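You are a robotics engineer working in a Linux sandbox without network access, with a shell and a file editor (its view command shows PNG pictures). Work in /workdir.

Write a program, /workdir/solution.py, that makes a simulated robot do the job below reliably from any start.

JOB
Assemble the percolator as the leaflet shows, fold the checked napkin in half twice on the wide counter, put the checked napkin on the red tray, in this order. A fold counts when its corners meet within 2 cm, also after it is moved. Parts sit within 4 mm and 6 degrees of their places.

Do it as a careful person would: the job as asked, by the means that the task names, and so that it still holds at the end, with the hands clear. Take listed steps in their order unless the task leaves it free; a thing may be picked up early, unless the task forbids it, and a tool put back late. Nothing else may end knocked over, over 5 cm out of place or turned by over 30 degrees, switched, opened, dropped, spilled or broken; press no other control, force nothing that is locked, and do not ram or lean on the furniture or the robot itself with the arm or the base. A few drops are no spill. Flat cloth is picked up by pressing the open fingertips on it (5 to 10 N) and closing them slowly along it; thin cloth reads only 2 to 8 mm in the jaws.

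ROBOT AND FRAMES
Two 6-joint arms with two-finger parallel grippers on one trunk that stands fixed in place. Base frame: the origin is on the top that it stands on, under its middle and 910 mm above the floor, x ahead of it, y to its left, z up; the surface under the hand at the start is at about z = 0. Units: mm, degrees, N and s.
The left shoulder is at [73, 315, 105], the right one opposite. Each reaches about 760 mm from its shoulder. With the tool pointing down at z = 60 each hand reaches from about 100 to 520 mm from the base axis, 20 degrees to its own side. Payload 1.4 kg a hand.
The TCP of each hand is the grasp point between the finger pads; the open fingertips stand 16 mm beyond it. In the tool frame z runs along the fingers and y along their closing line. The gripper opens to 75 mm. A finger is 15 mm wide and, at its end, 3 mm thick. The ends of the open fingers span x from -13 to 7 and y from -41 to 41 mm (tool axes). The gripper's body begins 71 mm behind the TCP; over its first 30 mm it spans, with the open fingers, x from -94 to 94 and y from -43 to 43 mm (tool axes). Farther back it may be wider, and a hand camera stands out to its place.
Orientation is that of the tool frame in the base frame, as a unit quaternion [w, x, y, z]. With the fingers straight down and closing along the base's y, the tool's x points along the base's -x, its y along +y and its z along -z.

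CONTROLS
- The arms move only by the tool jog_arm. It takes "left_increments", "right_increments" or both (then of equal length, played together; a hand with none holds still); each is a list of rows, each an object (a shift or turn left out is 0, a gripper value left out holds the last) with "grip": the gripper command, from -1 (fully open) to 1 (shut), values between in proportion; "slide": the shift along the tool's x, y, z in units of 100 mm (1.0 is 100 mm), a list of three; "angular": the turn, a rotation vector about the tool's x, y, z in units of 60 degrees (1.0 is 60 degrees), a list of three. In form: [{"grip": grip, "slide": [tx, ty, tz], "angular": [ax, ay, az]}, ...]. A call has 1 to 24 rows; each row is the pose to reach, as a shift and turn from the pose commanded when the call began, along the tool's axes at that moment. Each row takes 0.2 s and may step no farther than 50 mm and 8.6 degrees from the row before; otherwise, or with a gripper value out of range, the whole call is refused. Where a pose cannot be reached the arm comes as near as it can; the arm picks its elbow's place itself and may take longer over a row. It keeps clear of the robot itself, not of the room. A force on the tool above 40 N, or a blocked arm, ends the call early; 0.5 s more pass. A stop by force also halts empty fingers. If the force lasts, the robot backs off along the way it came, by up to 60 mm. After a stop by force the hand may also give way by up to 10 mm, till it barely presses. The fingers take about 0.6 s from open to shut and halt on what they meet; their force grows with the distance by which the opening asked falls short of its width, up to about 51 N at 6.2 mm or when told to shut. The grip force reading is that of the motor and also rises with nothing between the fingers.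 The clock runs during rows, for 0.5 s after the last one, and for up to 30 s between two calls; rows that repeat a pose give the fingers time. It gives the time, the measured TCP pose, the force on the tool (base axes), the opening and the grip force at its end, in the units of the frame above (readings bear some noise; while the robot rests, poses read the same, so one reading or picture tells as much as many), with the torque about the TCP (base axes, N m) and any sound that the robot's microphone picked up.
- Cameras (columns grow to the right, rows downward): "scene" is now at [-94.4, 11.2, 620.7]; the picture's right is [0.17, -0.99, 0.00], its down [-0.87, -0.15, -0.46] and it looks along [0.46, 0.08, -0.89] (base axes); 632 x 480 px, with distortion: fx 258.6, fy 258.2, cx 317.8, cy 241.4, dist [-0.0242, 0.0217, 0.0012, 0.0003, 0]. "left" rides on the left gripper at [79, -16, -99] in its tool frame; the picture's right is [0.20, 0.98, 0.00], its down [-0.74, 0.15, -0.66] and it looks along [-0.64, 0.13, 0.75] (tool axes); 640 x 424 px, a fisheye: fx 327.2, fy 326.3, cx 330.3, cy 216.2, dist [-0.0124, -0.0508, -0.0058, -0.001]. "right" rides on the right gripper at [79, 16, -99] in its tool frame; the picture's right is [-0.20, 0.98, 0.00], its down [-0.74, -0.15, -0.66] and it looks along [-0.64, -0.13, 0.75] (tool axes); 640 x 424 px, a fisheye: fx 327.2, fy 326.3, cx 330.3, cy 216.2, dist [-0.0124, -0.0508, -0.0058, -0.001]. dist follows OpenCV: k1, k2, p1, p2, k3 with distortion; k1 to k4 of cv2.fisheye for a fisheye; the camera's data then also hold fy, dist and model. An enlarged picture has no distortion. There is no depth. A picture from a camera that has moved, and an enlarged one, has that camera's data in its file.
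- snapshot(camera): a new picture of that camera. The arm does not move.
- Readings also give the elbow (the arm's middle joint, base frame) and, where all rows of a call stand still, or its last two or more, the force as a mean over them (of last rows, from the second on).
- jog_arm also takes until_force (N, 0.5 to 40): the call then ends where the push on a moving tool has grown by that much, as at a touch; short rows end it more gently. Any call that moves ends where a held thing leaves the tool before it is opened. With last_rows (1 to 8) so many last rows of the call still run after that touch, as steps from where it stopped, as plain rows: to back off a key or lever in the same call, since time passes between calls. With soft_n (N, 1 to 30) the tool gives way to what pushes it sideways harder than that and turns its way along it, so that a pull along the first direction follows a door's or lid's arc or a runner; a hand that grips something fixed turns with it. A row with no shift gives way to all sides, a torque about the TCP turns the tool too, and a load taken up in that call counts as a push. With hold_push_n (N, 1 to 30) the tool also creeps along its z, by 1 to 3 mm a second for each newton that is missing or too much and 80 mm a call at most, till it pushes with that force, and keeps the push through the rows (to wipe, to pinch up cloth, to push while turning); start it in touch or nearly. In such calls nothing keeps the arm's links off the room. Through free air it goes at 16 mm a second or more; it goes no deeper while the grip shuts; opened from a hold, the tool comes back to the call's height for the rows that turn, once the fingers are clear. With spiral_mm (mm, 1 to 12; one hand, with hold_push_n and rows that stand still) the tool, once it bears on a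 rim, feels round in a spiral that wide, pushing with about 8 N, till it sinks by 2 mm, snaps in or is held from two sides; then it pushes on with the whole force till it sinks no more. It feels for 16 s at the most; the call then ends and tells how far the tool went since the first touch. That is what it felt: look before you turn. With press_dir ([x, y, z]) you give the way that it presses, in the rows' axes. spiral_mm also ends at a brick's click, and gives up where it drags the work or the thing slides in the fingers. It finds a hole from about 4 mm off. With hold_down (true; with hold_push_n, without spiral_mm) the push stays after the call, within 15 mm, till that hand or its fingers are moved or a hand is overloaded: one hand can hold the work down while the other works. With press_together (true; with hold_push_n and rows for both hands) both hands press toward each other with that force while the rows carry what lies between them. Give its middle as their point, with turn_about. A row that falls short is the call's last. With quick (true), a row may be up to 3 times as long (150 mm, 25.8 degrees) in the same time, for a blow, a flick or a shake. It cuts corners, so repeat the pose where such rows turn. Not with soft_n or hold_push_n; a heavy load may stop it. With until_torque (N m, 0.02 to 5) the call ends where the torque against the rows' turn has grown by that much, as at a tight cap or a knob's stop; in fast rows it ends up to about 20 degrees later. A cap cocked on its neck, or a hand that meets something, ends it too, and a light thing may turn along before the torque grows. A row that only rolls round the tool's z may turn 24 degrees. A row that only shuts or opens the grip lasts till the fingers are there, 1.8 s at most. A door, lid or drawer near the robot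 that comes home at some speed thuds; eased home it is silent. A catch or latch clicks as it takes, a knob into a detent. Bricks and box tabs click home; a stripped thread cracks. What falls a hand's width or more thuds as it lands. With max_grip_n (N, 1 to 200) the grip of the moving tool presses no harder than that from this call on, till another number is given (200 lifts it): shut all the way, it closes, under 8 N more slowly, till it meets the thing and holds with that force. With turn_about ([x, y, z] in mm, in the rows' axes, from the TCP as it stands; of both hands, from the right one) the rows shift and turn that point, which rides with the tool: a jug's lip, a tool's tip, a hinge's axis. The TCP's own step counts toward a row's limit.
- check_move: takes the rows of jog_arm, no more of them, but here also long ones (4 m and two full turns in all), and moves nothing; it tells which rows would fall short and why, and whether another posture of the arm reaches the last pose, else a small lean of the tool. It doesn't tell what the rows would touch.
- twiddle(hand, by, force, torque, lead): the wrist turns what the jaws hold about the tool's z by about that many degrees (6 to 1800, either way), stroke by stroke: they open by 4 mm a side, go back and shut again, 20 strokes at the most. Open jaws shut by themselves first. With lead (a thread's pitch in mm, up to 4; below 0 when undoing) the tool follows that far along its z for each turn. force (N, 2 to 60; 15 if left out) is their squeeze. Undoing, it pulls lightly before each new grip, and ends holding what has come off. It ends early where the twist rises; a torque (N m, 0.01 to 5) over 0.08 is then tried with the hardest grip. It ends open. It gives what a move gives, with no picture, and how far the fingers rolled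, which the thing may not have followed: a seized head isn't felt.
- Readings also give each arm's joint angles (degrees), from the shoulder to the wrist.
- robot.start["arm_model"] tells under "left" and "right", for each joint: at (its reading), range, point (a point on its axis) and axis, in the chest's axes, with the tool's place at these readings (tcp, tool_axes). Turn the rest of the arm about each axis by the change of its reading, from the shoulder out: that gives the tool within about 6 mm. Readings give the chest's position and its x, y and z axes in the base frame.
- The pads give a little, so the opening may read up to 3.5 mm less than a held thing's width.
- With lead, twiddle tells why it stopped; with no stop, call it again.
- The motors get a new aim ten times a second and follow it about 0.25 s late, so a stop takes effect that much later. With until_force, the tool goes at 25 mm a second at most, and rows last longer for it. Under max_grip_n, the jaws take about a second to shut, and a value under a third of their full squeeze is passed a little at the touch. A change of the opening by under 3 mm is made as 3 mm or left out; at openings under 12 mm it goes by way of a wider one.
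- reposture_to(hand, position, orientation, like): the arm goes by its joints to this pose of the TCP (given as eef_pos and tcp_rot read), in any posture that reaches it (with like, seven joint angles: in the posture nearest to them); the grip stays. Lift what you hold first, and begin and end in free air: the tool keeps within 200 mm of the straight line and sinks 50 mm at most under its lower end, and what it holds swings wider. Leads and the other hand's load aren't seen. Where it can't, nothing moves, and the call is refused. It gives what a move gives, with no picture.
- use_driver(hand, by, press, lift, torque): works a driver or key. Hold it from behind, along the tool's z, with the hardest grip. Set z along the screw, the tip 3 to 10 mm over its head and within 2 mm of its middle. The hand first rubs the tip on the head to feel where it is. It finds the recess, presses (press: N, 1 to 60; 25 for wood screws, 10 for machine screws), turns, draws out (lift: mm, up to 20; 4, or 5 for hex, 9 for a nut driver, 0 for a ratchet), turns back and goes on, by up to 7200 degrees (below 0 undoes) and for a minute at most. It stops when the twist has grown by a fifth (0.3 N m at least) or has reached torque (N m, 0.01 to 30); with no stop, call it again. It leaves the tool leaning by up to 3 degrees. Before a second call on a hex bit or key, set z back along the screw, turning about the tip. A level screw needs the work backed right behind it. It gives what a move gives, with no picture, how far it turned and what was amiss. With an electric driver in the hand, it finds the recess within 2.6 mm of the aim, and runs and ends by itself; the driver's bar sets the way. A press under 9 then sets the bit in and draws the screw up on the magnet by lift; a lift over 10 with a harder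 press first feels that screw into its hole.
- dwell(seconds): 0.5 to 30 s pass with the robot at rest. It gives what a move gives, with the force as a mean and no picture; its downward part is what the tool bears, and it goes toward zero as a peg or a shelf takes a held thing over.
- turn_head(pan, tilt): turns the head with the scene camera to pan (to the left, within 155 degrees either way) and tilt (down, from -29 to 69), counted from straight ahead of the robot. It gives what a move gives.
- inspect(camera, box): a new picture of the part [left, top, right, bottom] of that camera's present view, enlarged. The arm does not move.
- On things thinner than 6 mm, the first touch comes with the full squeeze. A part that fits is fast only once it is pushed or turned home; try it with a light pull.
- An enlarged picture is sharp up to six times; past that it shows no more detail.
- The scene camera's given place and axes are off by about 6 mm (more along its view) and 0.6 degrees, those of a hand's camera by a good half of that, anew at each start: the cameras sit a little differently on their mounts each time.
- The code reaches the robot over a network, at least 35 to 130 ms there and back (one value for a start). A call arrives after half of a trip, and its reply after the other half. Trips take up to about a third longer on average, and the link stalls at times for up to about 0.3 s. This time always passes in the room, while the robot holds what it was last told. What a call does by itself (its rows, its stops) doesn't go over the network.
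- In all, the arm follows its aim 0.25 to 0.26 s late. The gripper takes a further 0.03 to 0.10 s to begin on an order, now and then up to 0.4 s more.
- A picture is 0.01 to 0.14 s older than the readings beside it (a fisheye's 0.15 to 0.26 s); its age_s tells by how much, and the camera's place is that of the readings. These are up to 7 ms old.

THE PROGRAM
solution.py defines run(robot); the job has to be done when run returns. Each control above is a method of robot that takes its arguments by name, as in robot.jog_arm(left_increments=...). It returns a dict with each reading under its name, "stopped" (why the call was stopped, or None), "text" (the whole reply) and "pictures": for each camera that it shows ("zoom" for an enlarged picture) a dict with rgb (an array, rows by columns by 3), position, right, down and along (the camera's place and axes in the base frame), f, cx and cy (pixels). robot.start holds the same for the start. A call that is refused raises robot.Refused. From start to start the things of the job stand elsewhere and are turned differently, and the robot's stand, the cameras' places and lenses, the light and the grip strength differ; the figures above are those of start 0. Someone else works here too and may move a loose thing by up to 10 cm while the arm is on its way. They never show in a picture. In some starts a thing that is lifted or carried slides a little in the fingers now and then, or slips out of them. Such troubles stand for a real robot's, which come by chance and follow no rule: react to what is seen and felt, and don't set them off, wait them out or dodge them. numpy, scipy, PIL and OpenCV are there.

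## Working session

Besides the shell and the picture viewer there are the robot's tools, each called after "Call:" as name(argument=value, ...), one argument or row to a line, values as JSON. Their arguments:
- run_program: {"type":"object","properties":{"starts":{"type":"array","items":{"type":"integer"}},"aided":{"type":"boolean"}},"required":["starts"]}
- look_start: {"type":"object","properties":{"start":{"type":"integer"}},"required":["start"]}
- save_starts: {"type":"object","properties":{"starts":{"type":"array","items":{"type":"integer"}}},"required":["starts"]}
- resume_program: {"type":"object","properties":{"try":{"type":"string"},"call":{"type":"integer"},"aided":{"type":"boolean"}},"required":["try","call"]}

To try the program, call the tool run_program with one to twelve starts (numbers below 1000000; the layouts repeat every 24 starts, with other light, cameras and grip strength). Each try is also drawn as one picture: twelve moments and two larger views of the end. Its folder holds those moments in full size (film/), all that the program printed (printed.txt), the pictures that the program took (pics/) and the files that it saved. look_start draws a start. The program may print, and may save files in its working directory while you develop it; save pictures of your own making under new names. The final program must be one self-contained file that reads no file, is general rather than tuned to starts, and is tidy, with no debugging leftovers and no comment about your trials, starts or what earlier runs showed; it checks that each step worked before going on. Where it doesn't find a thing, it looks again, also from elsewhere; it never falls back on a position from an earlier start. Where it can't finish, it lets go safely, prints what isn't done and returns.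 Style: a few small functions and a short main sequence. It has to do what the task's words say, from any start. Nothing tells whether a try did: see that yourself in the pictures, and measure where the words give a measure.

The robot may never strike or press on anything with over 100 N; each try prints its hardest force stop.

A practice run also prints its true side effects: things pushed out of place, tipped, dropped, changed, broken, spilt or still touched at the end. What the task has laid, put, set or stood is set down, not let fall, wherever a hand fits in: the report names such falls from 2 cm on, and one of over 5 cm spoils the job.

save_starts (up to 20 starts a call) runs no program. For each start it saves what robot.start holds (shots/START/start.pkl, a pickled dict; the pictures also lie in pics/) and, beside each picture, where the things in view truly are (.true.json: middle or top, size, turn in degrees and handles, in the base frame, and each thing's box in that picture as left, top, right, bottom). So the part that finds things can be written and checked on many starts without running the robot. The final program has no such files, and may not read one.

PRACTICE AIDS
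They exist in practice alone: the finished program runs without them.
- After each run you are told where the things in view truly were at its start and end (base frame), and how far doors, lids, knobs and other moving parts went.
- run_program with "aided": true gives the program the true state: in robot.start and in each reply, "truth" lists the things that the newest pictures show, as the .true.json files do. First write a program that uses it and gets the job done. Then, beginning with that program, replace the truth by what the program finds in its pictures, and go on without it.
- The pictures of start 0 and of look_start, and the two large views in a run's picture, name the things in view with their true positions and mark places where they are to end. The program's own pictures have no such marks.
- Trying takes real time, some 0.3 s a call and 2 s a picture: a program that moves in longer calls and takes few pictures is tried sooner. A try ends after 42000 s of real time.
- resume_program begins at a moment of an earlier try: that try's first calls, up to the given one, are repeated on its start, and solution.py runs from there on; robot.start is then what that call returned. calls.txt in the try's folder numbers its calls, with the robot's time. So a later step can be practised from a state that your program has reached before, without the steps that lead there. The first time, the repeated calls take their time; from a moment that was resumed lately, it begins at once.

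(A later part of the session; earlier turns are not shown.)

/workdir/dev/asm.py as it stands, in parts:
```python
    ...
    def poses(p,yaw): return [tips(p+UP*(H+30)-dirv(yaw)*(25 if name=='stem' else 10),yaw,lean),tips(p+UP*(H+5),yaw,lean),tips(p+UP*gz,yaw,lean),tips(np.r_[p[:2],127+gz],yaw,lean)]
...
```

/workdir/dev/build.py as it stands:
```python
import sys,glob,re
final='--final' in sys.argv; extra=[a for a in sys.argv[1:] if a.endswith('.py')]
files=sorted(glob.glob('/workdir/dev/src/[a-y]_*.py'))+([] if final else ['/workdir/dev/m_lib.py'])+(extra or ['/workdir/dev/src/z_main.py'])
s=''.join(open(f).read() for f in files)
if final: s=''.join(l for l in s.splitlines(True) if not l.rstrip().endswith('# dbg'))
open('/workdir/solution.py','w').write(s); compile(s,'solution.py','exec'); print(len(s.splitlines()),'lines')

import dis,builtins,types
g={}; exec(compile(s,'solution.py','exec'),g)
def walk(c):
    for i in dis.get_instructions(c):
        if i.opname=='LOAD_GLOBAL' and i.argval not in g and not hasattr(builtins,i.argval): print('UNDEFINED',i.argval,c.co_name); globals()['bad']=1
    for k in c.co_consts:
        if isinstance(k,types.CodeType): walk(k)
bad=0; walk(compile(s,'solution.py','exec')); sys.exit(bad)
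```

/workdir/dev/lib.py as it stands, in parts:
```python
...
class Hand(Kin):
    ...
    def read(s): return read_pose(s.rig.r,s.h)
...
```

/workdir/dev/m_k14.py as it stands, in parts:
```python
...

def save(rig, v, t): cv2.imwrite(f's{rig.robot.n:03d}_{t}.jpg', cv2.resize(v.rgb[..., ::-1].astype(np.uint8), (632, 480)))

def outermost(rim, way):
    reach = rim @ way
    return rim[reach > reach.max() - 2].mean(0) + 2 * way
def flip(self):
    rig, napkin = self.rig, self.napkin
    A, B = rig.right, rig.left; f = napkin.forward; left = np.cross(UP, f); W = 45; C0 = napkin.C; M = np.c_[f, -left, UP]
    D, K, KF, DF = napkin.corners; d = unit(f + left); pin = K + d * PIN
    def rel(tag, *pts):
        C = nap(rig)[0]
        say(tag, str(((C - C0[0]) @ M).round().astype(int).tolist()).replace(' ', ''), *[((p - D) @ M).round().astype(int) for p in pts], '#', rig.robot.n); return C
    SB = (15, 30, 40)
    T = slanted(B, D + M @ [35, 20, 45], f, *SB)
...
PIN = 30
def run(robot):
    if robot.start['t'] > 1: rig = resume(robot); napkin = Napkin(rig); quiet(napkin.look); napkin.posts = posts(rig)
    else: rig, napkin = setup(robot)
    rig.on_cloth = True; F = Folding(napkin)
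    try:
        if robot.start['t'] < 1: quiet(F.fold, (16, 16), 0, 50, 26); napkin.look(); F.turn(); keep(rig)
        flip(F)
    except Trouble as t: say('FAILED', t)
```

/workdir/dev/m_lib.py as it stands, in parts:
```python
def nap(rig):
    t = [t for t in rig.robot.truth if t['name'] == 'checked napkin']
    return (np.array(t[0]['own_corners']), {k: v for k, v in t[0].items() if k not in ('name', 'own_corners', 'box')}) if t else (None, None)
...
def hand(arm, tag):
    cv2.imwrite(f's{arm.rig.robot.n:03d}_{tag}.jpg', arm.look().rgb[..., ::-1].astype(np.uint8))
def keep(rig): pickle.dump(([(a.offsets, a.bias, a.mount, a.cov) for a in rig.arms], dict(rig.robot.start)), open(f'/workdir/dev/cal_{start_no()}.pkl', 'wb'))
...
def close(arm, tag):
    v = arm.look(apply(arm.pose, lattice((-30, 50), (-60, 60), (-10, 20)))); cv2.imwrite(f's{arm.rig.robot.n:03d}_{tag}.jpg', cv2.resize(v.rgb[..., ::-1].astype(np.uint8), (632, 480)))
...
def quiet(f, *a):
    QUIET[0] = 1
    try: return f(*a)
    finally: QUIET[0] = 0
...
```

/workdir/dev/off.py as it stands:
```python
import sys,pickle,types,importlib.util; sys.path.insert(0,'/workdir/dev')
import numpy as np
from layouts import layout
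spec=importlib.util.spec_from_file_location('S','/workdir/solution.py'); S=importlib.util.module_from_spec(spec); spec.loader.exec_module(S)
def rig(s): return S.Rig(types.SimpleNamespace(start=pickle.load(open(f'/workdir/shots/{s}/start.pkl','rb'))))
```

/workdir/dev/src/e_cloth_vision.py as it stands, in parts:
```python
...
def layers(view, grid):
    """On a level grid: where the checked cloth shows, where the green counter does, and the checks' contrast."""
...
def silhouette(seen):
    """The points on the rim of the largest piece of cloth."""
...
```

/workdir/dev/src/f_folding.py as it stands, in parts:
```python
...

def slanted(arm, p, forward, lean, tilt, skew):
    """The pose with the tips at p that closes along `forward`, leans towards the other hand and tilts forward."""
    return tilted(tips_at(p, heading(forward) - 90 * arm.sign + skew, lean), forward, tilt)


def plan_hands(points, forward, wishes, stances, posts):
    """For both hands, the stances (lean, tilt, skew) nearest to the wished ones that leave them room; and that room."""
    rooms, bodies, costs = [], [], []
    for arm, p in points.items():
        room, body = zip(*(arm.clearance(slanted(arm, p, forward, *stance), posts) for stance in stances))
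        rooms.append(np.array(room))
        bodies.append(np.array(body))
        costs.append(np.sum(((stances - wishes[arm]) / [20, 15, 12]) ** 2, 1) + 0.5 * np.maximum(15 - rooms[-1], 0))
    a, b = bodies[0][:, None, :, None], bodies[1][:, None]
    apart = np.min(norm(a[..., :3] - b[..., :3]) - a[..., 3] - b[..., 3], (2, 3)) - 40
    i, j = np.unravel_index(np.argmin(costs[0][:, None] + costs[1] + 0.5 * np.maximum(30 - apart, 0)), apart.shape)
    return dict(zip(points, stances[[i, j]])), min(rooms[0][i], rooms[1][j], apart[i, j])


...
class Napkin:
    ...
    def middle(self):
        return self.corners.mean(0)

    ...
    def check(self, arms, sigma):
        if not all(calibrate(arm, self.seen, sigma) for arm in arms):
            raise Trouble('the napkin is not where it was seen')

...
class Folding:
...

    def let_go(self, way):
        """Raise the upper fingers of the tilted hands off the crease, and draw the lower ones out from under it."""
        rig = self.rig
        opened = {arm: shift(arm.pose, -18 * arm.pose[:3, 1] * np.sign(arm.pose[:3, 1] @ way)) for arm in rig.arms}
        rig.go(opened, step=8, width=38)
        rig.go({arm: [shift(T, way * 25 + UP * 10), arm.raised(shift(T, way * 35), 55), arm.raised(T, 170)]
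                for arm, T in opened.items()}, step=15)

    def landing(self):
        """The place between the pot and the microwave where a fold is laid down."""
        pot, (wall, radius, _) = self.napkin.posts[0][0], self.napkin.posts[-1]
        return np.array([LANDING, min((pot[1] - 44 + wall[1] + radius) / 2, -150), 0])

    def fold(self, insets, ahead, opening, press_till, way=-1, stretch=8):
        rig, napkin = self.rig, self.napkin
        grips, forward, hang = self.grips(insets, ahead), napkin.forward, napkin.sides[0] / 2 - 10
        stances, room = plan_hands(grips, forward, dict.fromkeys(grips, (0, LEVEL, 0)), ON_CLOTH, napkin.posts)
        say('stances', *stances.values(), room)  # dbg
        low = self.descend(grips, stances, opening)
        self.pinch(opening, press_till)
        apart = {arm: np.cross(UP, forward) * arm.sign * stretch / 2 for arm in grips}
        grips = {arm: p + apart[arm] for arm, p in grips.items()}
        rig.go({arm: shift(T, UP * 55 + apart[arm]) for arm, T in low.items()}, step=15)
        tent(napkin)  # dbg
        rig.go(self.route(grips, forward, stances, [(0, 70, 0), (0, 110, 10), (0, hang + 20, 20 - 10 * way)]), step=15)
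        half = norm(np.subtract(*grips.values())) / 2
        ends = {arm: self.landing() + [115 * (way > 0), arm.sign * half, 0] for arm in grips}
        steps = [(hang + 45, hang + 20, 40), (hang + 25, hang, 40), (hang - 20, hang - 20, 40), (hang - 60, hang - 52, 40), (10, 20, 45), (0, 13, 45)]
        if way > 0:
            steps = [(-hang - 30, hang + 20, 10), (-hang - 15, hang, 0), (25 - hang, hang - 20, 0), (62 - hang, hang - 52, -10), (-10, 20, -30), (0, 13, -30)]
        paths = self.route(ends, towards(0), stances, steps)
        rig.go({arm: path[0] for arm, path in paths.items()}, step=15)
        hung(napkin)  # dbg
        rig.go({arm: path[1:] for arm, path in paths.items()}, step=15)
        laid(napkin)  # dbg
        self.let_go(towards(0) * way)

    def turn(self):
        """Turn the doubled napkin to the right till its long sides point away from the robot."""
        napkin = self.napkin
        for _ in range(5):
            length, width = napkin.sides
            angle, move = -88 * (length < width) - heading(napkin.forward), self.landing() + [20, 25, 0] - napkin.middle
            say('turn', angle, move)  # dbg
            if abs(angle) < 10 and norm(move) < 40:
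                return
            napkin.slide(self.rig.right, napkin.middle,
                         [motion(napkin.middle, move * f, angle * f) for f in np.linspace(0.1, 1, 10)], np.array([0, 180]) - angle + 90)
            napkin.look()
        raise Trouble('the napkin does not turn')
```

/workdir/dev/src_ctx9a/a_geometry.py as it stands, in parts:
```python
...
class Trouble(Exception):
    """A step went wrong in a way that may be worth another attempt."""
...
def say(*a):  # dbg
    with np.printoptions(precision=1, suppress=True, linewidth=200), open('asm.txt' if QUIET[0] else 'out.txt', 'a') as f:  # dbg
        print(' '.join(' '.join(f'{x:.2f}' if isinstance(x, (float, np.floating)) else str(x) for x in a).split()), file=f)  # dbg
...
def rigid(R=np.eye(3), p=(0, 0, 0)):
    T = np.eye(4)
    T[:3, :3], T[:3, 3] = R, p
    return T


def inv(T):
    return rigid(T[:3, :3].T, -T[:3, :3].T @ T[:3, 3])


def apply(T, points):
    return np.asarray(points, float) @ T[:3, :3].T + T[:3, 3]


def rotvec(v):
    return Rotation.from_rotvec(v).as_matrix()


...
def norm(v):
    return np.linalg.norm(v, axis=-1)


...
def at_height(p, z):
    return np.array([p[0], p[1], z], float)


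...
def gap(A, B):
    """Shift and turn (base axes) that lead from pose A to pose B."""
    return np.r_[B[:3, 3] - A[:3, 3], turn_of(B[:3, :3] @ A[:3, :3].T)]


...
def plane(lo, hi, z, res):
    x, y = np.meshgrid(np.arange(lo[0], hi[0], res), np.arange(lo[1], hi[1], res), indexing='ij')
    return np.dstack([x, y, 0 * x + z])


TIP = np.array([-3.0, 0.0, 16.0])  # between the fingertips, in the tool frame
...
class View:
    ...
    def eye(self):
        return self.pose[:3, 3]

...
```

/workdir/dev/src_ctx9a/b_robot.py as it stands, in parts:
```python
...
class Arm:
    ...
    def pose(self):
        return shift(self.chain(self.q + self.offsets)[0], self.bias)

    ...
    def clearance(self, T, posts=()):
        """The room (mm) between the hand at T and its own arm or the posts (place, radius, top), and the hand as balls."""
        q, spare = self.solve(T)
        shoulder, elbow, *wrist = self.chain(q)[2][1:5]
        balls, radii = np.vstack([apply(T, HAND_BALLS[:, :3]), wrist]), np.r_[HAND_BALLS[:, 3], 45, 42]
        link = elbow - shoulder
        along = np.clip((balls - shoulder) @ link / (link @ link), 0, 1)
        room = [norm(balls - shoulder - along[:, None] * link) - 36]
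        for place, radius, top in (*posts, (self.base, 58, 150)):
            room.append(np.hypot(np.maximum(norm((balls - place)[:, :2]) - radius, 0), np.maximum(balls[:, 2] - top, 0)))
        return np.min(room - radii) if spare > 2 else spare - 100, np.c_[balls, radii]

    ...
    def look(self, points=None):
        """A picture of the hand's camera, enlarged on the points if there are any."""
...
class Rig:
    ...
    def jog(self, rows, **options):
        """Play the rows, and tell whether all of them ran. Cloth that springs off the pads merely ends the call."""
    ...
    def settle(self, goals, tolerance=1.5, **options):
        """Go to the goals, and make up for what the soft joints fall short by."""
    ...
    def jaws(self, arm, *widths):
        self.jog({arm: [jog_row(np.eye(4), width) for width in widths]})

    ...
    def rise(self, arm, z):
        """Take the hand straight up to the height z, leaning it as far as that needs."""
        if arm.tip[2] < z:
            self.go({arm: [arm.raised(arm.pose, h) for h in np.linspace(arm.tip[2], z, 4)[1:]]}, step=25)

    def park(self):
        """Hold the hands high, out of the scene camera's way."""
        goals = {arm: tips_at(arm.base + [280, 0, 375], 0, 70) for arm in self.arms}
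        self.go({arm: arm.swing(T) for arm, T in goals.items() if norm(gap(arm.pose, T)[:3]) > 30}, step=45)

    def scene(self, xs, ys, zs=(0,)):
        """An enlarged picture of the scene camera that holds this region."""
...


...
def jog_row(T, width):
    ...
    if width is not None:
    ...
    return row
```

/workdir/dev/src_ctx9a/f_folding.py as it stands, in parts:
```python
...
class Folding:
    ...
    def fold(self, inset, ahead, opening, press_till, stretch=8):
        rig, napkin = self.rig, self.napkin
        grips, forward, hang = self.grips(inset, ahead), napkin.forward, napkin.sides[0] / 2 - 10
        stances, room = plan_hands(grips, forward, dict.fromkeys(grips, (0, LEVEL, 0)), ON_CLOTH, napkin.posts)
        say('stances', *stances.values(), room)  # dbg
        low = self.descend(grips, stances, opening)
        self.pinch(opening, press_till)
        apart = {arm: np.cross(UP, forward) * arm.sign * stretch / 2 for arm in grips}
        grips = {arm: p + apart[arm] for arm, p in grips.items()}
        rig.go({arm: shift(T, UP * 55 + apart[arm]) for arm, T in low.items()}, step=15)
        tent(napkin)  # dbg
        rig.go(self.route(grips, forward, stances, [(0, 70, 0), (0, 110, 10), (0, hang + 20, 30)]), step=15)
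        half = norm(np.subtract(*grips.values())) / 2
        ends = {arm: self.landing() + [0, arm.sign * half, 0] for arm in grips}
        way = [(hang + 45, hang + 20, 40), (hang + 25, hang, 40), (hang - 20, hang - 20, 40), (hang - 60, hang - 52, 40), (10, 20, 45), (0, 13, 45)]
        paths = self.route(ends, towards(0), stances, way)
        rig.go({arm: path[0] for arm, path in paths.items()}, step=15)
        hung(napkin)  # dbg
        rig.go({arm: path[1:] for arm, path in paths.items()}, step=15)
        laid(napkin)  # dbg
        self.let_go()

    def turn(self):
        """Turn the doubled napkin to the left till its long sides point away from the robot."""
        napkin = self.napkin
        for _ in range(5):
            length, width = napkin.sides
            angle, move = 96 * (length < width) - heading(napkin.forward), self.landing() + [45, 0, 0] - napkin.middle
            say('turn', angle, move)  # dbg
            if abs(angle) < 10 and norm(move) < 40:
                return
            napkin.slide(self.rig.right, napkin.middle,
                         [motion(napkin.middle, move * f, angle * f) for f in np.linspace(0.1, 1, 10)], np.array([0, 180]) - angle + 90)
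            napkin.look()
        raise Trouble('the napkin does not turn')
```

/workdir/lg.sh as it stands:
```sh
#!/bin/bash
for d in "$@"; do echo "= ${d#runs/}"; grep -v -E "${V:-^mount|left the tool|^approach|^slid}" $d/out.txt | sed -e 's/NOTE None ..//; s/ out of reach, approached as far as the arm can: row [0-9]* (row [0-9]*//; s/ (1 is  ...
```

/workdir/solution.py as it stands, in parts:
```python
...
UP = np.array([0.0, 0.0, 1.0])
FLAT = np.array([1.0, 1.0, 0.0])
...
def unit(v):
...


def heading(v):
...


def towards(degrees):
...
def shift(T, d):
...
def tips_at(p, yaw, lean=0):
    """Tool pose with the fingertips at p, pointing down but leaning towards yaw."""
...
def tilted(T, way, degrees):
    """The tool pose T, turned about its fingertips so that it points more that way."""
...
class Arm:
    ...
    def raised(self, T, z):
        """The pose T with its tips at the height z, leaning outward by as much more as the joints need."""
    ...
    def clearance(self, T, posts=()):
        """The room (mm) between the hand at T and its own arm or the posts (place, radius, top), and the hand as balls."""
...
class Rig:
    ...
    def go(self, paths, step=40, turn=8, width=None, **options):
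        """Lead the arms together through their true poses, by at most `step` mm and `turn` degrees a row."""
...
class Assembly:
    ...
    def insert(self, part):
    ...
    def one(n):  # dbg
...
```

```bash
cd /workdir && ./lg.sh runs/087*; python3 tags.py "b:0 b:1 s:0 c:0 g:0 look:-1" 320 runs/087*
```

```text
= 087_start101
look [ 348. -184.] 15 [340. 341.] gaps z 3 # 13
look [ 348. -183.] 4 [159. 345.] gaps 9 8 [[-3,-8],[0,-9]] z 17 # 49
turn -92.28 [-53.4 23. 0. ]
look [ 295. -157.] 4 [340. 163.] gaps 10 7 [[-7,2],[-9,-2]] z 17 # 94
turn -3.75 [-0. -3. 0.]
start [[0,0,0],[9,-2,1],[344,-2,0],[351,1,1]] # 94
A [] 2.20 [-26.1 -17.5 3.2] # 111
lift [[6,-1,1],[10,14,6]] [ 8 -2 3] # 116
lift [[6,-2,6],[12,11,13]] [ 9 0 10] # 118
lift [[8,-2,19],[17,6,25]] [13 0 26] # 121
lift [[11,-5,27],[20,1,33]] [15 -3 34] # 123
lift [[21,-17,42],[30,-10,45]] [ 17 -17 40] # 125
held 0.0 [[7,13,30],[19,12,32]] [35 0 26] # 133
up [[73,102,16],[82,124,15],[245,47,0],[252,48,0]] [ 52 22 166] [285 210 0] [253 45 0] # 139
down [[154,168,1],[156,193,1],[223,46,0],[230,44,0]] [223 67 20] # 144
look [279. -78.] 33 [202. 171.] gaps 141 146 24 6 162 166 [[59,31],[-61,-43],[-68,-41],[70,53]] z 32 # 148
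end [[153,168,1],[155,193,1],[223,46,0],[230,44,0]] # 148
= 087_start113
look [ 414. -177.] 11 [350. 350.] gaps z 3 # 13
look [ 345. -175.] 2 [169. 353.] gaps 9 8 [[-4,-7],[-2,-9]] z 17 # 57
turn -89.99 [-49.9 18.4 0. ]
look [ 282. -146.] 19 [348. 171.] gaps 9 8 [[-8,3],[-9,1]] z 17 # 101
turn -19.34 [ 12.8 -10.3 0. ]
look [ 297. -157.] 4 [347. 170.] gaps 9 9 [[-8,4],[-9,1]] z 17 # 124
turn -3.99 [-2.1 0.7 0. ]
start [[0,0,0],[9,1,1],[339,-3,0],[347,0,1]] # 124
A [] 1.80 [-23.5 -12.1 9.2] # 142
lift [[-15,-6,4],[-3,20,10]] [-4 -1 17] # 147
lift [[-10,-9,15],[4,16,22]] [-2 -4 25] # 150
lift [[-7,-13,24],[8,13,32]] [ 0 -9 32] # 152
lift [[1,-20,36],[18,3,45]] [ 1 -19 37] # 155
lift [[7,-23,45],[24,0,55]] [ 3 -25 42] # 157
held 0.0 [[8,10,36],[21,27,42]] [21 -8 27] # 165
up [[58,43,172],[71,36,76],[253,8,0],[260,10,1]] [ 53 23 165] [276 181 0] [267 9 0] # 170
down [[246,43,24],[209,118,1],[252,7,0],[259,9,1]] [234 26 19] # 176
look [ 294. -143.] 7 [183. 171.] gaps 40 36 90 7 119 120 [[-15,1],[-9,-37],[-16,-35],[40,72]] z 34 # 180
end [[264,44,9],[212,118,1],[255,7,0],[262,9,1]] # 180
= 087_start99
look [ 400. -165.] 20 [346. 345.] gaps z 3 # 13
look [ 345. -184.] 1 [166. 343.] gaps 9 11 [[-8,-7],[-5,-8]] z 16 # 49
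turn -89.10 [-50. 19.4 0. ]
look [ 290. -162.] 6 [339. 169.] gaps 10 11 [[-7,8],[-10,3]] z 17 # 95
turn -6.28 [ 5.1 -2.6 0. ]
start [[0,0,0],[10,3,1],[345,-4,0],[352,4,0]] # 95
A [] 1.50 [-19.3 -12.3 6.4] # 113
lift [[-10,-4,21],[5,14,24]] [-4 -1 27] # 118
lift [[-8,-4,28],[6,15,33]] [-2 0 35] # 120
lift [[-6,-5,37],[11,14,42]] [ 0 0 43] # 122
held 0.0 [[-12,14,14],[12,40,27]] [17 17 29] # 130
up [[-51,92,51],[-15,110,73],[261,16,0],[268,21,0]] [ 52 22 164] [303 185 0] [270 20 0] # 134
down [[106,153,3],[149,148,26],[260,16,0],[268,21,0]] [241 42 20] # 140
look [ 260. -134.] 16 [165. 169.] gaps 44 10 174 176 [[-7,7],[-39,3]] z 37 # 144
end [[105,147,0],[144,144,21],[261,16,0],[269,22,0]] # 144
```

View /workdir/pics/m.png

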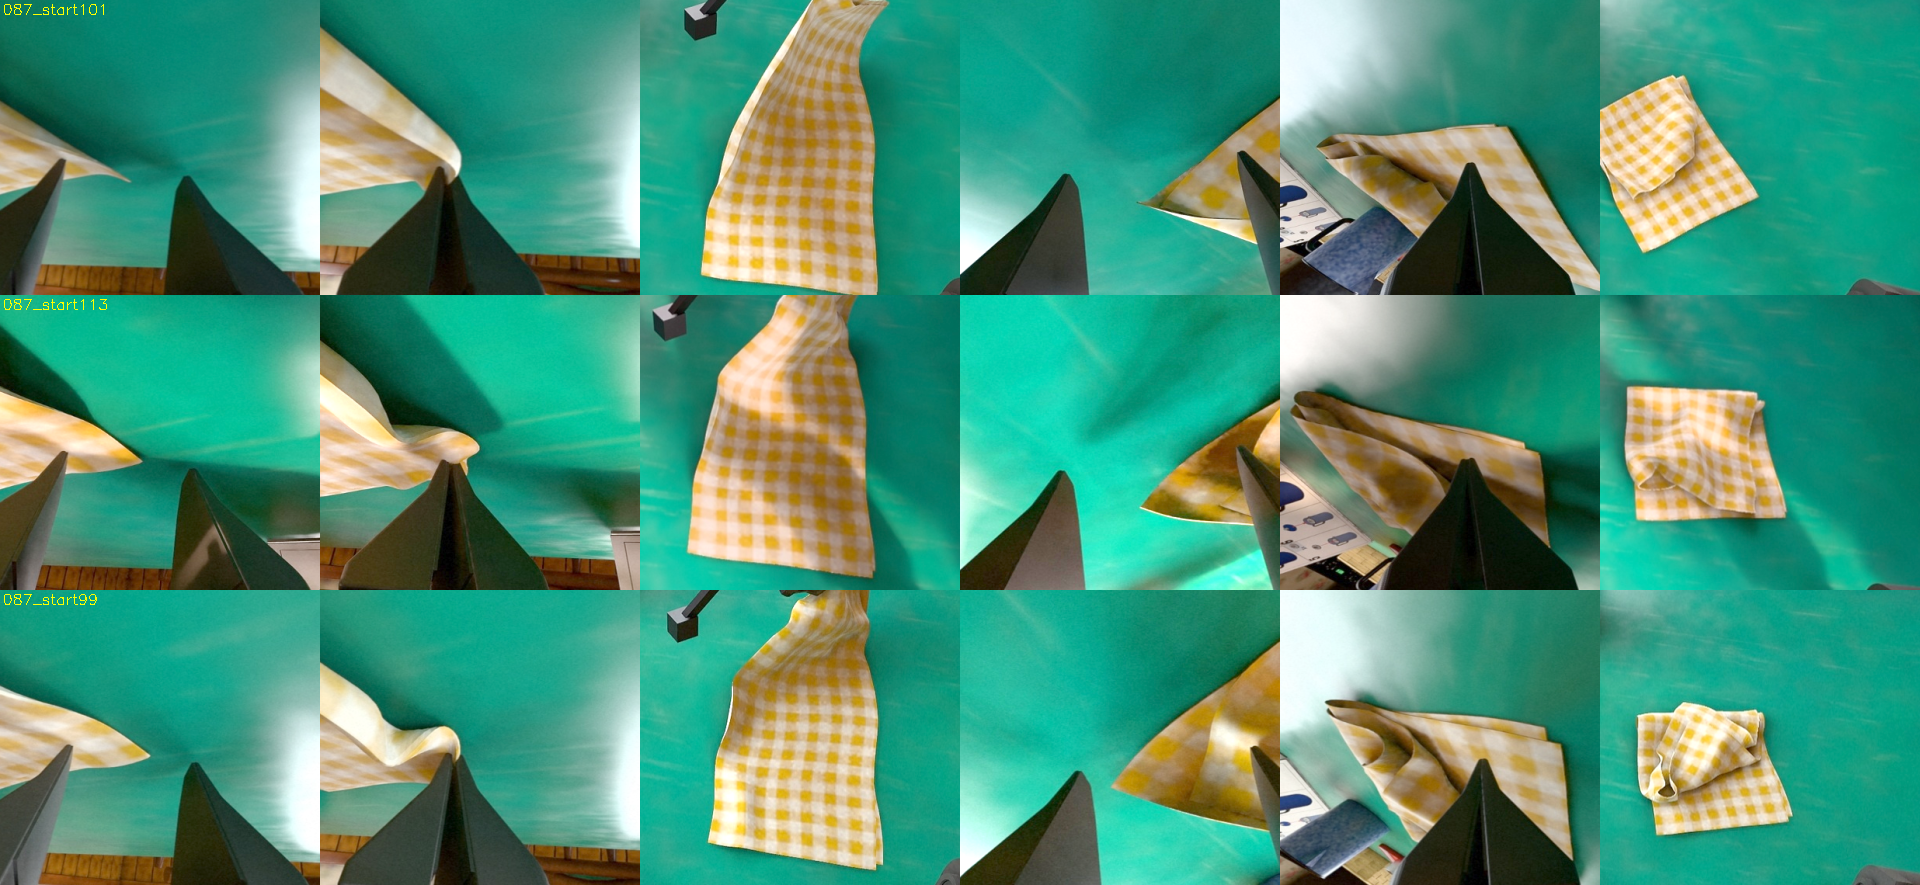

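```bash
cd /workdir && python3 - <<'E'
p='dev/src/f_folding.py'; s=open(p).read()
s=s.replace("Turn the doubled napkin to the right till","Turn the doubled napkin to the left till")
s=s.replace("angle, move = -88 * (length < width) - heading(napkin.forward), self.landing() + [20, 25, 0] - napkin.middle","angle, move = 90 * (length < width) - heading(napkin.forward), self.landing() + [145, 0, 0] - napkin.middle")
a=s.index("def slanted"); b=s.index("def plan_hands")
s=s[:a]+'''def slanted(arm, p, forward, lean, tilt, swing):
    """The pose with the tips at p that closes along `forward` turned by the swing, tilts that way and leans inward."""
    yaw = heading(forward) + swing
    return tilted(tips_at(p, yaw - 90 * arm.sign, lean), towards(yaw), tilt)


'''+s[b:]
a=s.index("    def let_go"); b=s.index("    def landing")
s=s[:a]+'''    def let_go(self, back=25):
        """Raise the upper fingers of the tilted hands off the cloth, and draw the lower ones out from under it."""
        rig, paths = self.rig, {}
        opened = {arm: shift(arm.pose, 18 * upper_side(arm.pose)) for arm in rig.arms}
        rig.go(opened, step=8, width=38)
        for arm, T in opened.items():
            way = -unit(T[:3, 2] * FLAT)
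            paths[arm] = [shift(T, way * back + UP * 10), arm.raised(shift(T, way * (back + 10)), 55), arm.raised(T, 170)]
        rig.go(paths, step=15)

'''+s[b:]
s=s.replace("self.let_go(towards(0) * way)","self.let_go()")
s=s.replace("def plan_hands(",'''def upper_side(T):
    """The way from the lower finger of a tilted hand to the upper one."""
    return T[:3, 1] * np.sign(T[2, 1])


def plan_hands(''')
open(p,'w').write(s)
E
python3 dev/build.py; grep -n "^TIP" solution.py; cat > /tmp/t.py <<'E'
import sys; sys.path.insert(0,'/workdir/dev')
from off import *
r=rig(0); A,B=r.right,r.left; f=S.towards(0)
posts=[(np.array([386,98,0.]),44,118),(np.array([386,98,0.]),10,150),(S.MAST,30,600),(np.array([330,-470-5000,0.]),5000,300)]
print('A regrasp'); 
for t in (35,45): print(t,[(sw,round(A.clearance(S.slanted(A,[265,-250,10],f,0,t,sw),posts)[0])) for sw in range(30,80,10)])
for x in (340,380,420):
  for t in (-30,-45):
    print(x,t,'A',[(sw,round(A.clearance(S.slanted(A,[x+50,-270,40],f,0,t,sw),posts)[0])) for sw in range(-90,-30,15)],'B',[(sw,round(B.clearance(S.slanted(B,[x,-110,40],f,0,t,sw),posts)[0])) for sw in range(20,80,10)])
E
python3 /tmp/t.py
```

```text
1419 lines
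117:TIP = np.array([-3.0, 0.0, 16.0])  # between the fingertips, in the tool frame
A regrasp
35 [(30, 23), (40, -99), (50, -118), (60, -138), (70, -155)]
45 [(30, -100), (40, -104), (50, -127), (60, -150), (70, -169)]
340 -30 A [(-90, 62), (-75, 78), (-60, 70), (-45, -104)] B [(20, -199), (30, -199), (40, -199), (50, -199), (60, 69), (70, 70)]
340 -45 A [(-90, 21), (-75, 38), (-60, -111), (-45, -122)] B [(20, -199), (30, -199), (40, -199), (50, -103), (60, 38), (70, 48)]
380 -30 A [(-90, 64), (-75, 79), (-60, -104), (-45, -114)] B [(20, -199), (30, -199), (40, -199), (50, -199), (60, -199), (70, 64)]
380 -45 A [(-90, 23), (-75, -105), (-60, -124), (-45, -199)] B [(20, -199), (30, -199), (40, -199), (50, -199), (60, 19), (70, 33)]
420 -30 A [(-90, 66), (-75, -104), (-60, -199), (-45, -199)] B [(20, -199), (30, -199), (40, -199), (50, -199), (60, -199), (70, -199)]
420 -45 A [(-90, 26), (-75, -124), (-60, -199), (-45, -199)] B [(20, -199), (30, -199), (40, -199), (50, -199), (60, -199), (70, 20)]
```

```bash
cd /workdir && python3 - <<'E'
p='dev/src/b_robot.py'; s=open(p).read()
s=s.replace("room = [norm(balls - shoulder - along[:, None] * link) - 36]","room = [norm(balls - shoulder - along[:, None] * link) - 36, np.r_[999, 999, balls[2:, 2]]]")
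open(p,'w').write(s)
s=open('dev/m_k14.py').read()
s=s[s.index("def save"):s.index("def flip")]+'''
def spun(T, turn):
    R = T[:3, :3] @ rotvec(np.radians(turn))
    return rigid(R, apply(T, TIP) - R @ TIP)

def nearest_poses(ideals, poses, posts):
    def rate(arm, T):
        room, body = arm.clearance(T, posts)
        return T, body, room, (np.degrees(norm(gap(T, ideals[arm])[3:])) / 20) ** 2 + 0.5 * max(15 - room, 0)
    def total(state):
        bodies = [s[1] for s in state.values()]; a, b = bodies[0][:, None], bodies[-1]
        apart = np.min(norm(a[..., :3] - b[:, :3]) - a[..., 3] - b[:, 3])
        return sum(s[3] for s in state.values()) + 0.5 * max(65 - apart, 0)
    state = {}
    for arm, T in ideals.items():
        p = apply(T, TIP)
        state[arm] = rate(arm, shift(poses[arm], p - apply(poses[arm], TIP)))
    for step in (32, 16, 8, 4):
        while True:
            trials = [{**state, arm: rate(arm, spun(state[arm][0], way * step))} for arm in state for way in np.r_[np.eye(3), -np.eye(3)]]
            best = min(trials, key=total)
            if total(best) > total(state) - 0.01: break
            state = best
    say('  near', *[(round(np.degrees(norm(gap(s[0], ideals[a])[3:]))), round(heading(s[0][:3, 2])), round(np.degrees(np.arcsin(-s[0][2, 2]))), round(np.degrees(np.arcsin(abs(s[0][2, 1])))), round(s[2])) for a, s in state.items()])
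    return {arm: s[0] for arm, s in state.items()}

ALPHA = {'left': 25, 'right': -85}
def carry(self, stages, f, step=12):
    rig = self.rig; poses = [{a: a.pose for a in stages[0][0]}]
    for points, tilt, swing in stages:
        poses.append(quiet(nearest_poses, {a: slanted(rig.left, p, f, ALPHA[a.side], tilt, swing) for a, p in points.items()}, poses[-1], self.napkin.posts))
    rig.go({a: [P[a] for P in poses[1:]] for a in poses[0]}, step=step, turn=6); rig.settle(poses[-1], 2.5)
def flip(self):
    rig, napkin = self.rig, self.napkin
    A, B = rig.right, rig.left; f = napkin.forward; left = np.cross(UP, f); W = 36; C0 = napkin.C; M = np.c_[f, -left, UP]
    D, K, KF, DF = napkin.corners; d = unit(f + left); pin = K + f * 20 + left * 20
    def rel(tag, *pts, n=2):
        C = nap(rig)[0]
        if C is not None: say(tag, str(((C[[0, 3, 1, 2][:n]] - C0[0]) @ M).round().astype(int).tolist()).replace(' ', ''), *[((p - D) @ M).round().astype(int) for p in pts], '#', rig.robot.n)
    rel('start', n=4)
    SB = (38, 32, 30)
    T = slanted(B, D + M @ [35, 20, 45], f, *SB)
    rig.go({B: B.swing(B.raised(T, 220))}, width=60)
    for z in (120, 45): rig.go({B: B.raised(T, z)}); napkin.check([B], .5)
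    rig.rise(B, 200); rig.park()
    T = slanted(B, pin + UP * 3, f, 0, 40, 85); up = upper_side(T); T = shift(T, up * W / 2); say('room', A.clearance(shift(T, -left * 25), napkin.posts)[0])
    rig.go({A: A.swing(A.raised(T, 210))}, width=W)
    for z in (110, 60): rig.go({A: A.raised(shift(T, -left * 10), z)}); napkin.check([A], .5)
    rig.settle({A: shift(T, -left * 25 + UP * 25)}, step=15); rig.settle({A: shift(T, -left * 25 + UP * 2)}, step=8); close(A, 'b')
    rig.settle({A: T}, step=6); close(A, 'b')
    rig.jog({A: [jog_row(inv(A.pose) @ shift(A.pose, up * (max(w, 4) - W) / 2), w) for w in (*range(W, 12, -4), 0, 0, 0)]})
    close(A, 'b'); rel(f'A {A.width}', A.tip - pin + D)
    carry(self, [({A: pin + d * 6 + UP * 35}, 50, 0), ({A: pin + d * 25 + UP * 65}, 20, 10)], f, 8)
    for more in range(0, 60, 12):
        carry(self, [({A: pin + d * (55 + more * .8) + UP * (95 + more)}, 0, 20)], f, 10)
        grid = plane(napkin.middle - 260, napkin.middle + 260, 1, 1); view = rig.scene(napkin.middle[0] + np.array([-200, 200]), napkin.middle[1] + np.array([-100, 120]))
        rim = silhouette(layers(view, grid)); tip, far = outermost(rim, unit(left - f)), outermost(rim, d)
        ray = tip + np.arange(100)[:, None] * (view.eye - tip) / view.eye[2]
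        corner = ray[np.argmin(np.abs((far - ray) @ f - (DF - D) @ f + 4 + 0.24 * ray[:, 2]))]
        rel('lift', corner)
        if corner[2] > 42: break
    save(rig, view, 's'); keep(rig)
    if corner[2] < 30: raise Trouble('low')
    T = slanted(B, corner + M @ [22, 19, -9], f, *SB); back = shift(T, -T[:3, 2] * 60)
    rig.go({B: B.swing(B.raised(back, 200))}, width=60); rig.settle({B: back}, step=25)
    rig.settle({B: T}, step=10); close(B, 'c'); rig.jaws(B, 45, 30, 15, 0, 0); close(B, 'd'); rel(f'held {B.width}', B.tip)
    if B.width < 1: raise Trouble('empty')
    span = 134; g = towards(25); mid = D + f * 24 - left * 88
    def pair(b, f): return {A: b - np.cross(UP, f) * span, B: b}
    b0 = D + f * 24 - left * 22; b1 = at_height(self.landing(), 0) + [-5, 30, 0]
    carry(self, [(pair(b0 + f * 30 + UP * 100, f), 10, 0), (pair(b0 + f * 20 + UP * 160, f), 10, 0)], f)
    carry(self, [(pair(b1 + UP * 235, g), 10, 0)], g); hand(B, 'e')
    carry(self, [(pair(b1 + g * 45 + UP * 160, g), -10, 0), (pair(b1 + g * 70 + UP * 100, g), -40, 0)], g)
    view = B.look(); near = b1 + g * 125; save(rig, view, 'u')
    rim = silhouette(layers(view, plane(near - 190, near + 190, 1, 1))); gl = np.cross(UP, g)
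    far, other = outermost(rim, unit(g + gl)), outermost(rim, unit(g - gl * .5)); rel('far', B.tip, far, other, n=4); keep(rig)
    goal = far - g * 30 - gl * 22
    carry(self, [(pair(goal - g * 20 + UP * 55, g), -70, 0), (pair(goal + UP * 20, g), -90, 0)], g); close(B, 'g'); close(A, 'g'); rel('down', B.tip, n=4)
    say(*[(round(heading(a.pose[:3, 2])), round(np.degrees(np.arcsin(-a.pose[2, 2]))), round(np.degrees(np.arcsin(abs(a.pose[2, 1]))))) for a in (A, B)])
    self.let_go(35)
    napkin.look(); rel('end', n=4)
'''+s[s.index("def run(robot)"):]
open('dev/m_k17.py','w').write(s)
E
python3 dev/build.py dev/m_k17.py; cat > /tmp/t.py <<'E'
import sys,time; sys.path.insert(0,'/workdir/dev')
from off import *
S.say=print
r=rig(0); A,B=r.right,r.left; f=S.towards(0); UP=S.UP
posts=[(np.array([386,98,0.]),44,118),(np.array([386,98,0.]),10,150),(S.MAST,30,600),(np.array([330,-470-5000,0.]),5000,300)]
pin=np.array([270,-250,0.]); d=S.towards(45)
P={A:S.slanted(B,pin+UP*16,f,0,40,85)}; print(A.clearance(P[A],posts)[0])
def st(points,t,sw,f):
    global P
    P=S.nearest_poses({a:S.slanted(B,p,f,S.ALPHA[a.side],t,sw) for a,p in points.items()},P,posts)
t0=time.time()
st({A:pin+d*6+UP*35},50,0,f); st({A:pin+d*25+UP*65},20,10,f); st({A:pin+d*55+UP*95},0,20,f)
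P[B]=S.slanted(B,[272,-120,40],f,38,32,30); print(B.clearance(P[B],posts)[0])
pair=lambda b,f:{A:np.array(b)-np.cross(UP,f)*134,B:np.array(b,float)}
g=S.towards(25); b1=np.array([270,-155,0.])
st(pair([304,-120,100],f),10,0,f); st(pair([294,-120,160],f),10,0,f); st(pair(b1+UP*235,g),10,0,g); st(pair(b1+g*45+UP*160,g),-10,0,g); st(pair(b1+g*70+UP*100,g),-40,0,g); st(pair(b1+g*65+UP*55,g),-70,0,g); st(pair(b1+g*85+UP*20,g),-90,0,g)
print(time.time()-t0)
E
python3 /tmp/t.py
```

```text
1489 lines
32.797596453889454
  near (38, 113, 31, 33, 15)
  near (35, 90, 38, 24, 15)
  near (31, 109, 36, 4, 41)
42.73839315751576
  near (46, 93, 50, 11, 15) (2, -66, 61, 12, 75)
  near (46, 48, 10, 6, 14) (2, -66, 61, 12, 122)
  near (65, 55, 45, 26, 16) (11, -49, 53, 11, 90)
  near (61, 79, 49, 12, 14) (3, -82, 62, 10, 113)
  near (49, 99, 42, 39, 15) (2, -121, 45, 40, 44)
  near (45, 104, 44, 39, 18) (6, -125, 21, 68, 17)
  near (41, 109, 37, 50, 17) (32, -118, 29, 60, 16)
2.8537800312042236
```

Call:
resume_program(
  try="083_start101",
  call=80,
  aided=true,
)

```text
start 101: the program ran to its end; ended at 213 s after 71 calls; force stops 0; side effects: none; picture: runs/088_start101/film.png
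truly, at the start (base frame, mm): percolator middle [386.0, 98.0, 58.0], turned -168.0 degrees; pump stem middle [278.0, 461.0, 56.0], turned 86.0 degrees; coil spring middle [329.0, 393.0, 12.0], turned 86.0 degrees; coffee strainer middle [263.0, 336.0, 22.0], turned 86.0 degrees; spreader disc middle [394.0, 326.0, 10.0], turned 86.0 degrees; percolator lid middle [395.0, 450.0, 24.0], turned 86.0 degrees; checked napkin middle [353.0, -197.0, 0.0], its own corners [[136.0, -73.0, 1.0], [228.0, -403.0, 1.0], [560.0, -318.0, 1.0], [468.0, 12.0, 1.0]], 100% lying open; red tray top [333.0, 397.0, 4.0], turned 86.0 degrees; red tray middle [333.0, 397.0, 6.0], turned 86.0 degrees; microwave door middle [481.0, -493.0, 144.0], turned to 0.0 degrees (shut 0.0, open 100.0); microwave time dial middle [236.0, -468.0, 149.0], turned to 0.0 degrees (shut 0.0, open 330.0); microwave stop button middle [258.0, -477.0, 47.0], slid to -0.0 (shut 0.0, open 2.0); orange t-shirt middle [195.0, 794.0, 2.0], its own corners (two of the hem, then the upper outer ends) [[362.0, 1025.0, 2.0], [29.0, 1025.0, 2.0], [-57.0, 679.0, 3.0], [447.0, 679.0, 3.0]], the middle of its top edge [195.0, 591.0, 2.0], 100% lying open; microwave start button middle [214.0, -477.0, 47.0], slid to -0.0 (shut 0.0, open 2.0); microwave turntable middle [472.0, -663.0, 49.0], turned to 0.0 degrees (shut 0.0, open 90.0); splint basket middle [630.0, 680.0, 43.0], turned -180.0 degrees
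truly, at the end (base frame, mm): percolator middle [386.0, 98.0, 58.0], turned -168.0 degrees; pump stem middle [278.0, 461.0, 56.0], turned 86.0 degrees; coil spring middle [329.0, 393.0, 12.0], turned 86.0 degrees; coffee strainer middle [263.0, 336.0, 22.0], turned 86.0 degrees; spreader disc middle [394.0, 326.0, 10.0], turned 86.0 degrees; percolator lid middle [395.0, 450.0, 24.0], turned 86.0 degrees; checked napkin middle [368.0, -204.0, 7.0], its own corners [[340.0, -113.0, 1.0], [390.0, -125.0, 1.0], [393.0, -128.0, 1.0], [371.0, -133.0, 14.0]], 22% lying open; red tray top [333.0, 397.0, 4.0], turned 86.0 degrees; microwave time dial middle [236.0, -468.0, 149.0], turned to 0.0 degrees (shut 0.0, open 330.0); microwave door middle [481.0, -493.0, 144.0], turned to -0.0 degrees (shut 0.0, open 100.0); microwave stop button middle [258.0, -477.0, 47.0], slid to -0.0 (shut 0.0, open 2.0); microwave start button middle [214.0, -477.0, 47.0], slid to -0.0 (shut 0.0, open 2.0); glass dish middle [425.0, -678.0, 296.0], turned 180.0 degrees; red tray middle [333.0, 397.0, 6.0], turned 86.0 degrees
truly, parts that move: microwave door turns from 0 (shut) to 100 (open) degrees: 0 at the start, 0 to 0 on the way, -0 at the end; microwave time dial turns from 0 (shut) to 330 (open) degrees: 0 at the start, 0 to 0 on the way, 0 at the end; microwave stop button slides from 0 (shut) to 2 (open) mm: -0 at the start, -0 to -0 on the way, -0 at the end; microwave start button slides from 0 (shut) to 2 (open) mm: -0 at the start, -0 to -0 on the way, -0 at the end; microwave turntable turns from 0 (shut) to 90 (open) degrees: 0 at the start, 0 to 0 on the way, 0 at the end
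```

```bash
cd /workdir && ./lg.sh runs/088*; python3 tags.py "b:0 b:1 b:2 s:0 d:0 e:0 u:0 g:0 g:1 look:-1" 380 runs/088*
```

```text
= 088_start101
start [[0,0,0],[8,5,1],[344,2,0],[350,7,1]] # 3
room -12.76
the right forearm leant on something, up to 11 N']
A 1.8 [[9,-23,0],[7,-2,1]] [-1 -8 8] # 25
lift [[3,-13,1],[6,12,14]] [ 1 -13 0] # 30
lift [[5,-16,9],[14,4,30]] [ 7 -16 2] # 33
lift [[9,-20,19],[20,-2,41]] [ 10 -20 14] # 36
lift [[11,-21,32],[21,-2,51]] [ 13 -20 26] # 39
lift [[17,-27,49],[30,-10,69]] [ 23 -18 66] # 42
held 2.0 [[23,-29,57],[31,-6,72]] [45 2 57] # 50
far [[78,-15,108],[90,10,115],[148,10,0],[151,14,0]] [ 89 21 100] [143 1 0] [181 115 0] # 63
down [[104,1,30],[122,22,32],[148,10,0],[151,14,1]] [125 33 21] # 67
(130, 59, 30) (-121, 29, 61)
right hand: joint 4 at its end; short by 11.0 mm and 1.0 degrees)']
look [ 371. -200.] 18 [128. 172.] gaps 51 55 39 4 24 26 [[-28,22],[16,-5],[18,-9],[-5,-7]] z 37 # 71
end [[97,-1,0],[128,19,13],[147,10,0],[150,13,0]] # 71
```

View /workdir/pics/m.png

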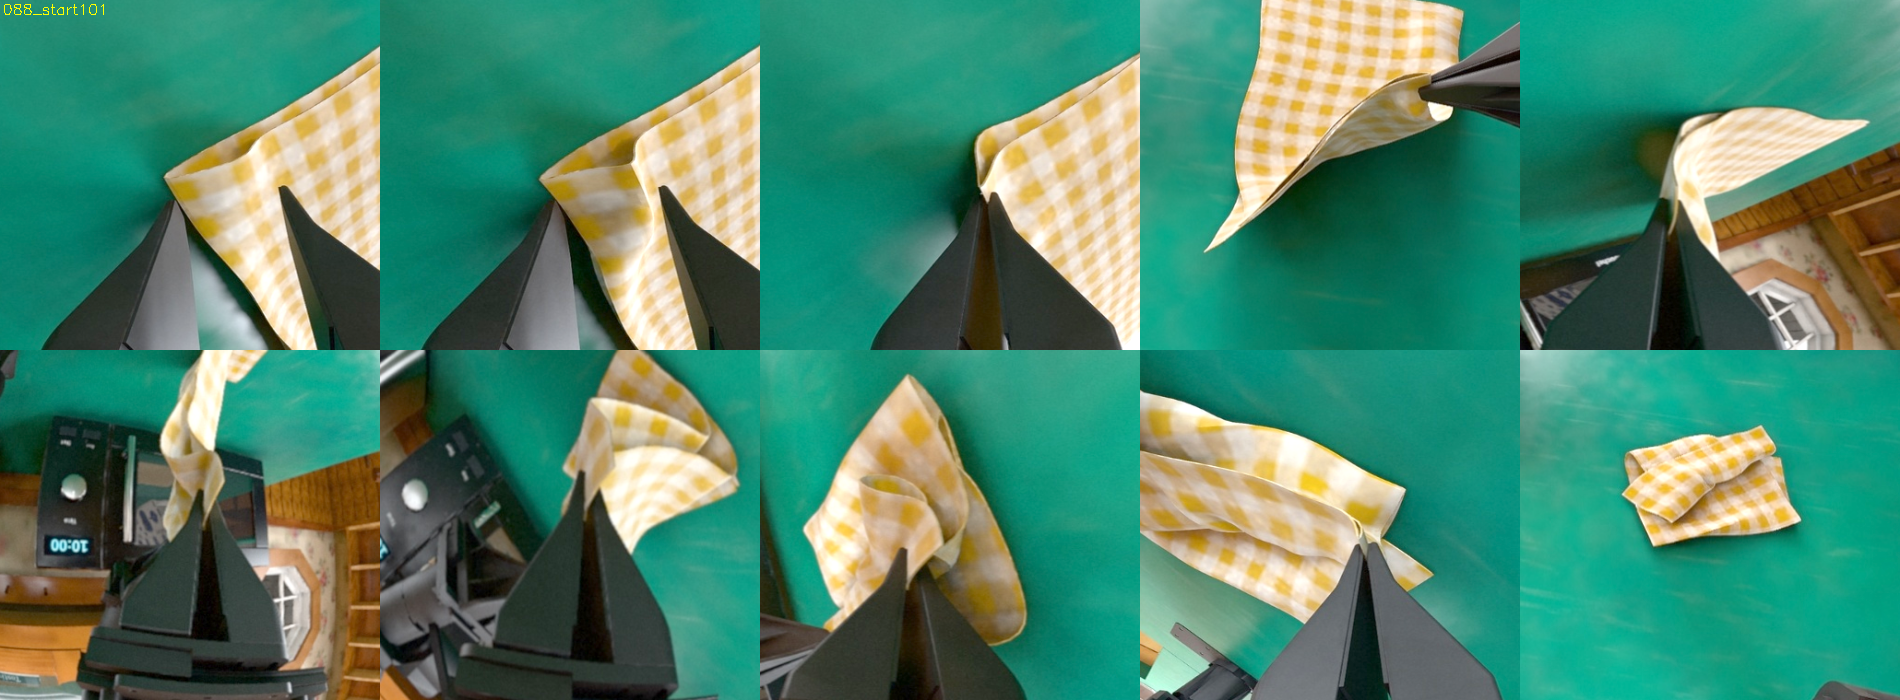

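```bash
cd /workdir; grep -h "^look\|^pinch\|^hung\|^laid\|^tent" runs/055_start29/out.txt | cut -c1-150; for d in runs/077*; do echo $d; grep -h "^look\|^pinch\|^hung\|^tent" $d/out.txt | tail -5| cut -c1-150; done; cat dev/m_k10.py
```

```text
pinch 1.70 1.70
look [ 350. -195.] 4 [168. 344.] gaps 9 5 [[-2,-5],[-6,-7]] z 17 # 62
look [ 332. -202.] -8 [336. 169.] gaps 9 5 [[4,-2],[7,-5]] z 17 # 89
pinch 2.30 2.00
look [ 338. -227.] -3 [173. 169.] gaps 8 1 18 7 14 18 [[5,4],[2,-3],[5,3],[-12,-4]] z 25 # 126
runs/077_start75
look [ 322. -191.] 3 [333. 169.] gaps 22 27 [[8,-25],[7,-21]] z 17 # 90
pinch 2.40 1.60
tent 139-148 139-158 z 31 47 # 122
hung [[-16,37,-173],[62,74,-100],[44,60,-113],[11,-6,-158]] 185
look [ 341. -181.] 3 [163. 154.] gaps 45 27 38 22 71 49 [[17,2],[-21,27],[-10,7],[13,-36]] z 48 # 131
runs/077_start77
look [ 322. -207.] 6 [335. 171.] gaps 27 27 [[5,-27],[6,-26]] z 18 # 90
pinch 4.30 1.70
tent 137-150 140-155 z 15 36 # 125
hung [[-44,53,-176],[19,68,-130],[26,10,-149],[-16,-5,-157]] 186
look [ 351. -194.] -3 [164. 178.] gaps 20 41 50 56 63 9 [[1,20],[-17,29],[8,-20],[7,-29]] z 42 # 134
runs/077_start89
look [ 320. -192.] 5 [340. 174.] gaps 24 28 [[3,-28],[6,-24]] z 17 # 93
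pinch 2.00 1.90
tent 148-148 157-160 z 34 46 # 119
hung [[-14,40,-166],[16,77,-143],[19,39,-146],[2,15,-160]] 187
look [ 341. -167.] 5 [163. 189.] gaps 33 6 22 37 54 17 [[-3,-1],[8,30],[-2,-6],[-2,-23]] z 19 # 128
runs/077_start90
look [ 322. -244.] 5 [331. 173.] gaps 19 29 [[2,-29],[2,-19]] z 18 # 84
pinch 3.40 1.90
tent 131-152 140-166 z 18 38 # 114
hung [[-23,39,-170],[11,42,-149],[14,8,-150],[-7,6,-160]] 177
look [ 350. -212.] 8 [156. 182.] gaps 7 33 30 37 34 3 [[-1,15],[5,18],[-3,-18],[-1,-15]] z 35 # 123
def run(robot):
    rig, napkin = setup(robot); rig.on_cloth = True; F = Folding(napkin)
    try:
        F.fold((16, 16), -14, 50, 26, 1); napkin.look(); F.turn(); keep(rig)
        F.fold((20, 12), 0, 50, 26 if start_no() in (75, 89) else 0); napkin.look()
    except Trouble as t: say('FAILED', t)
```

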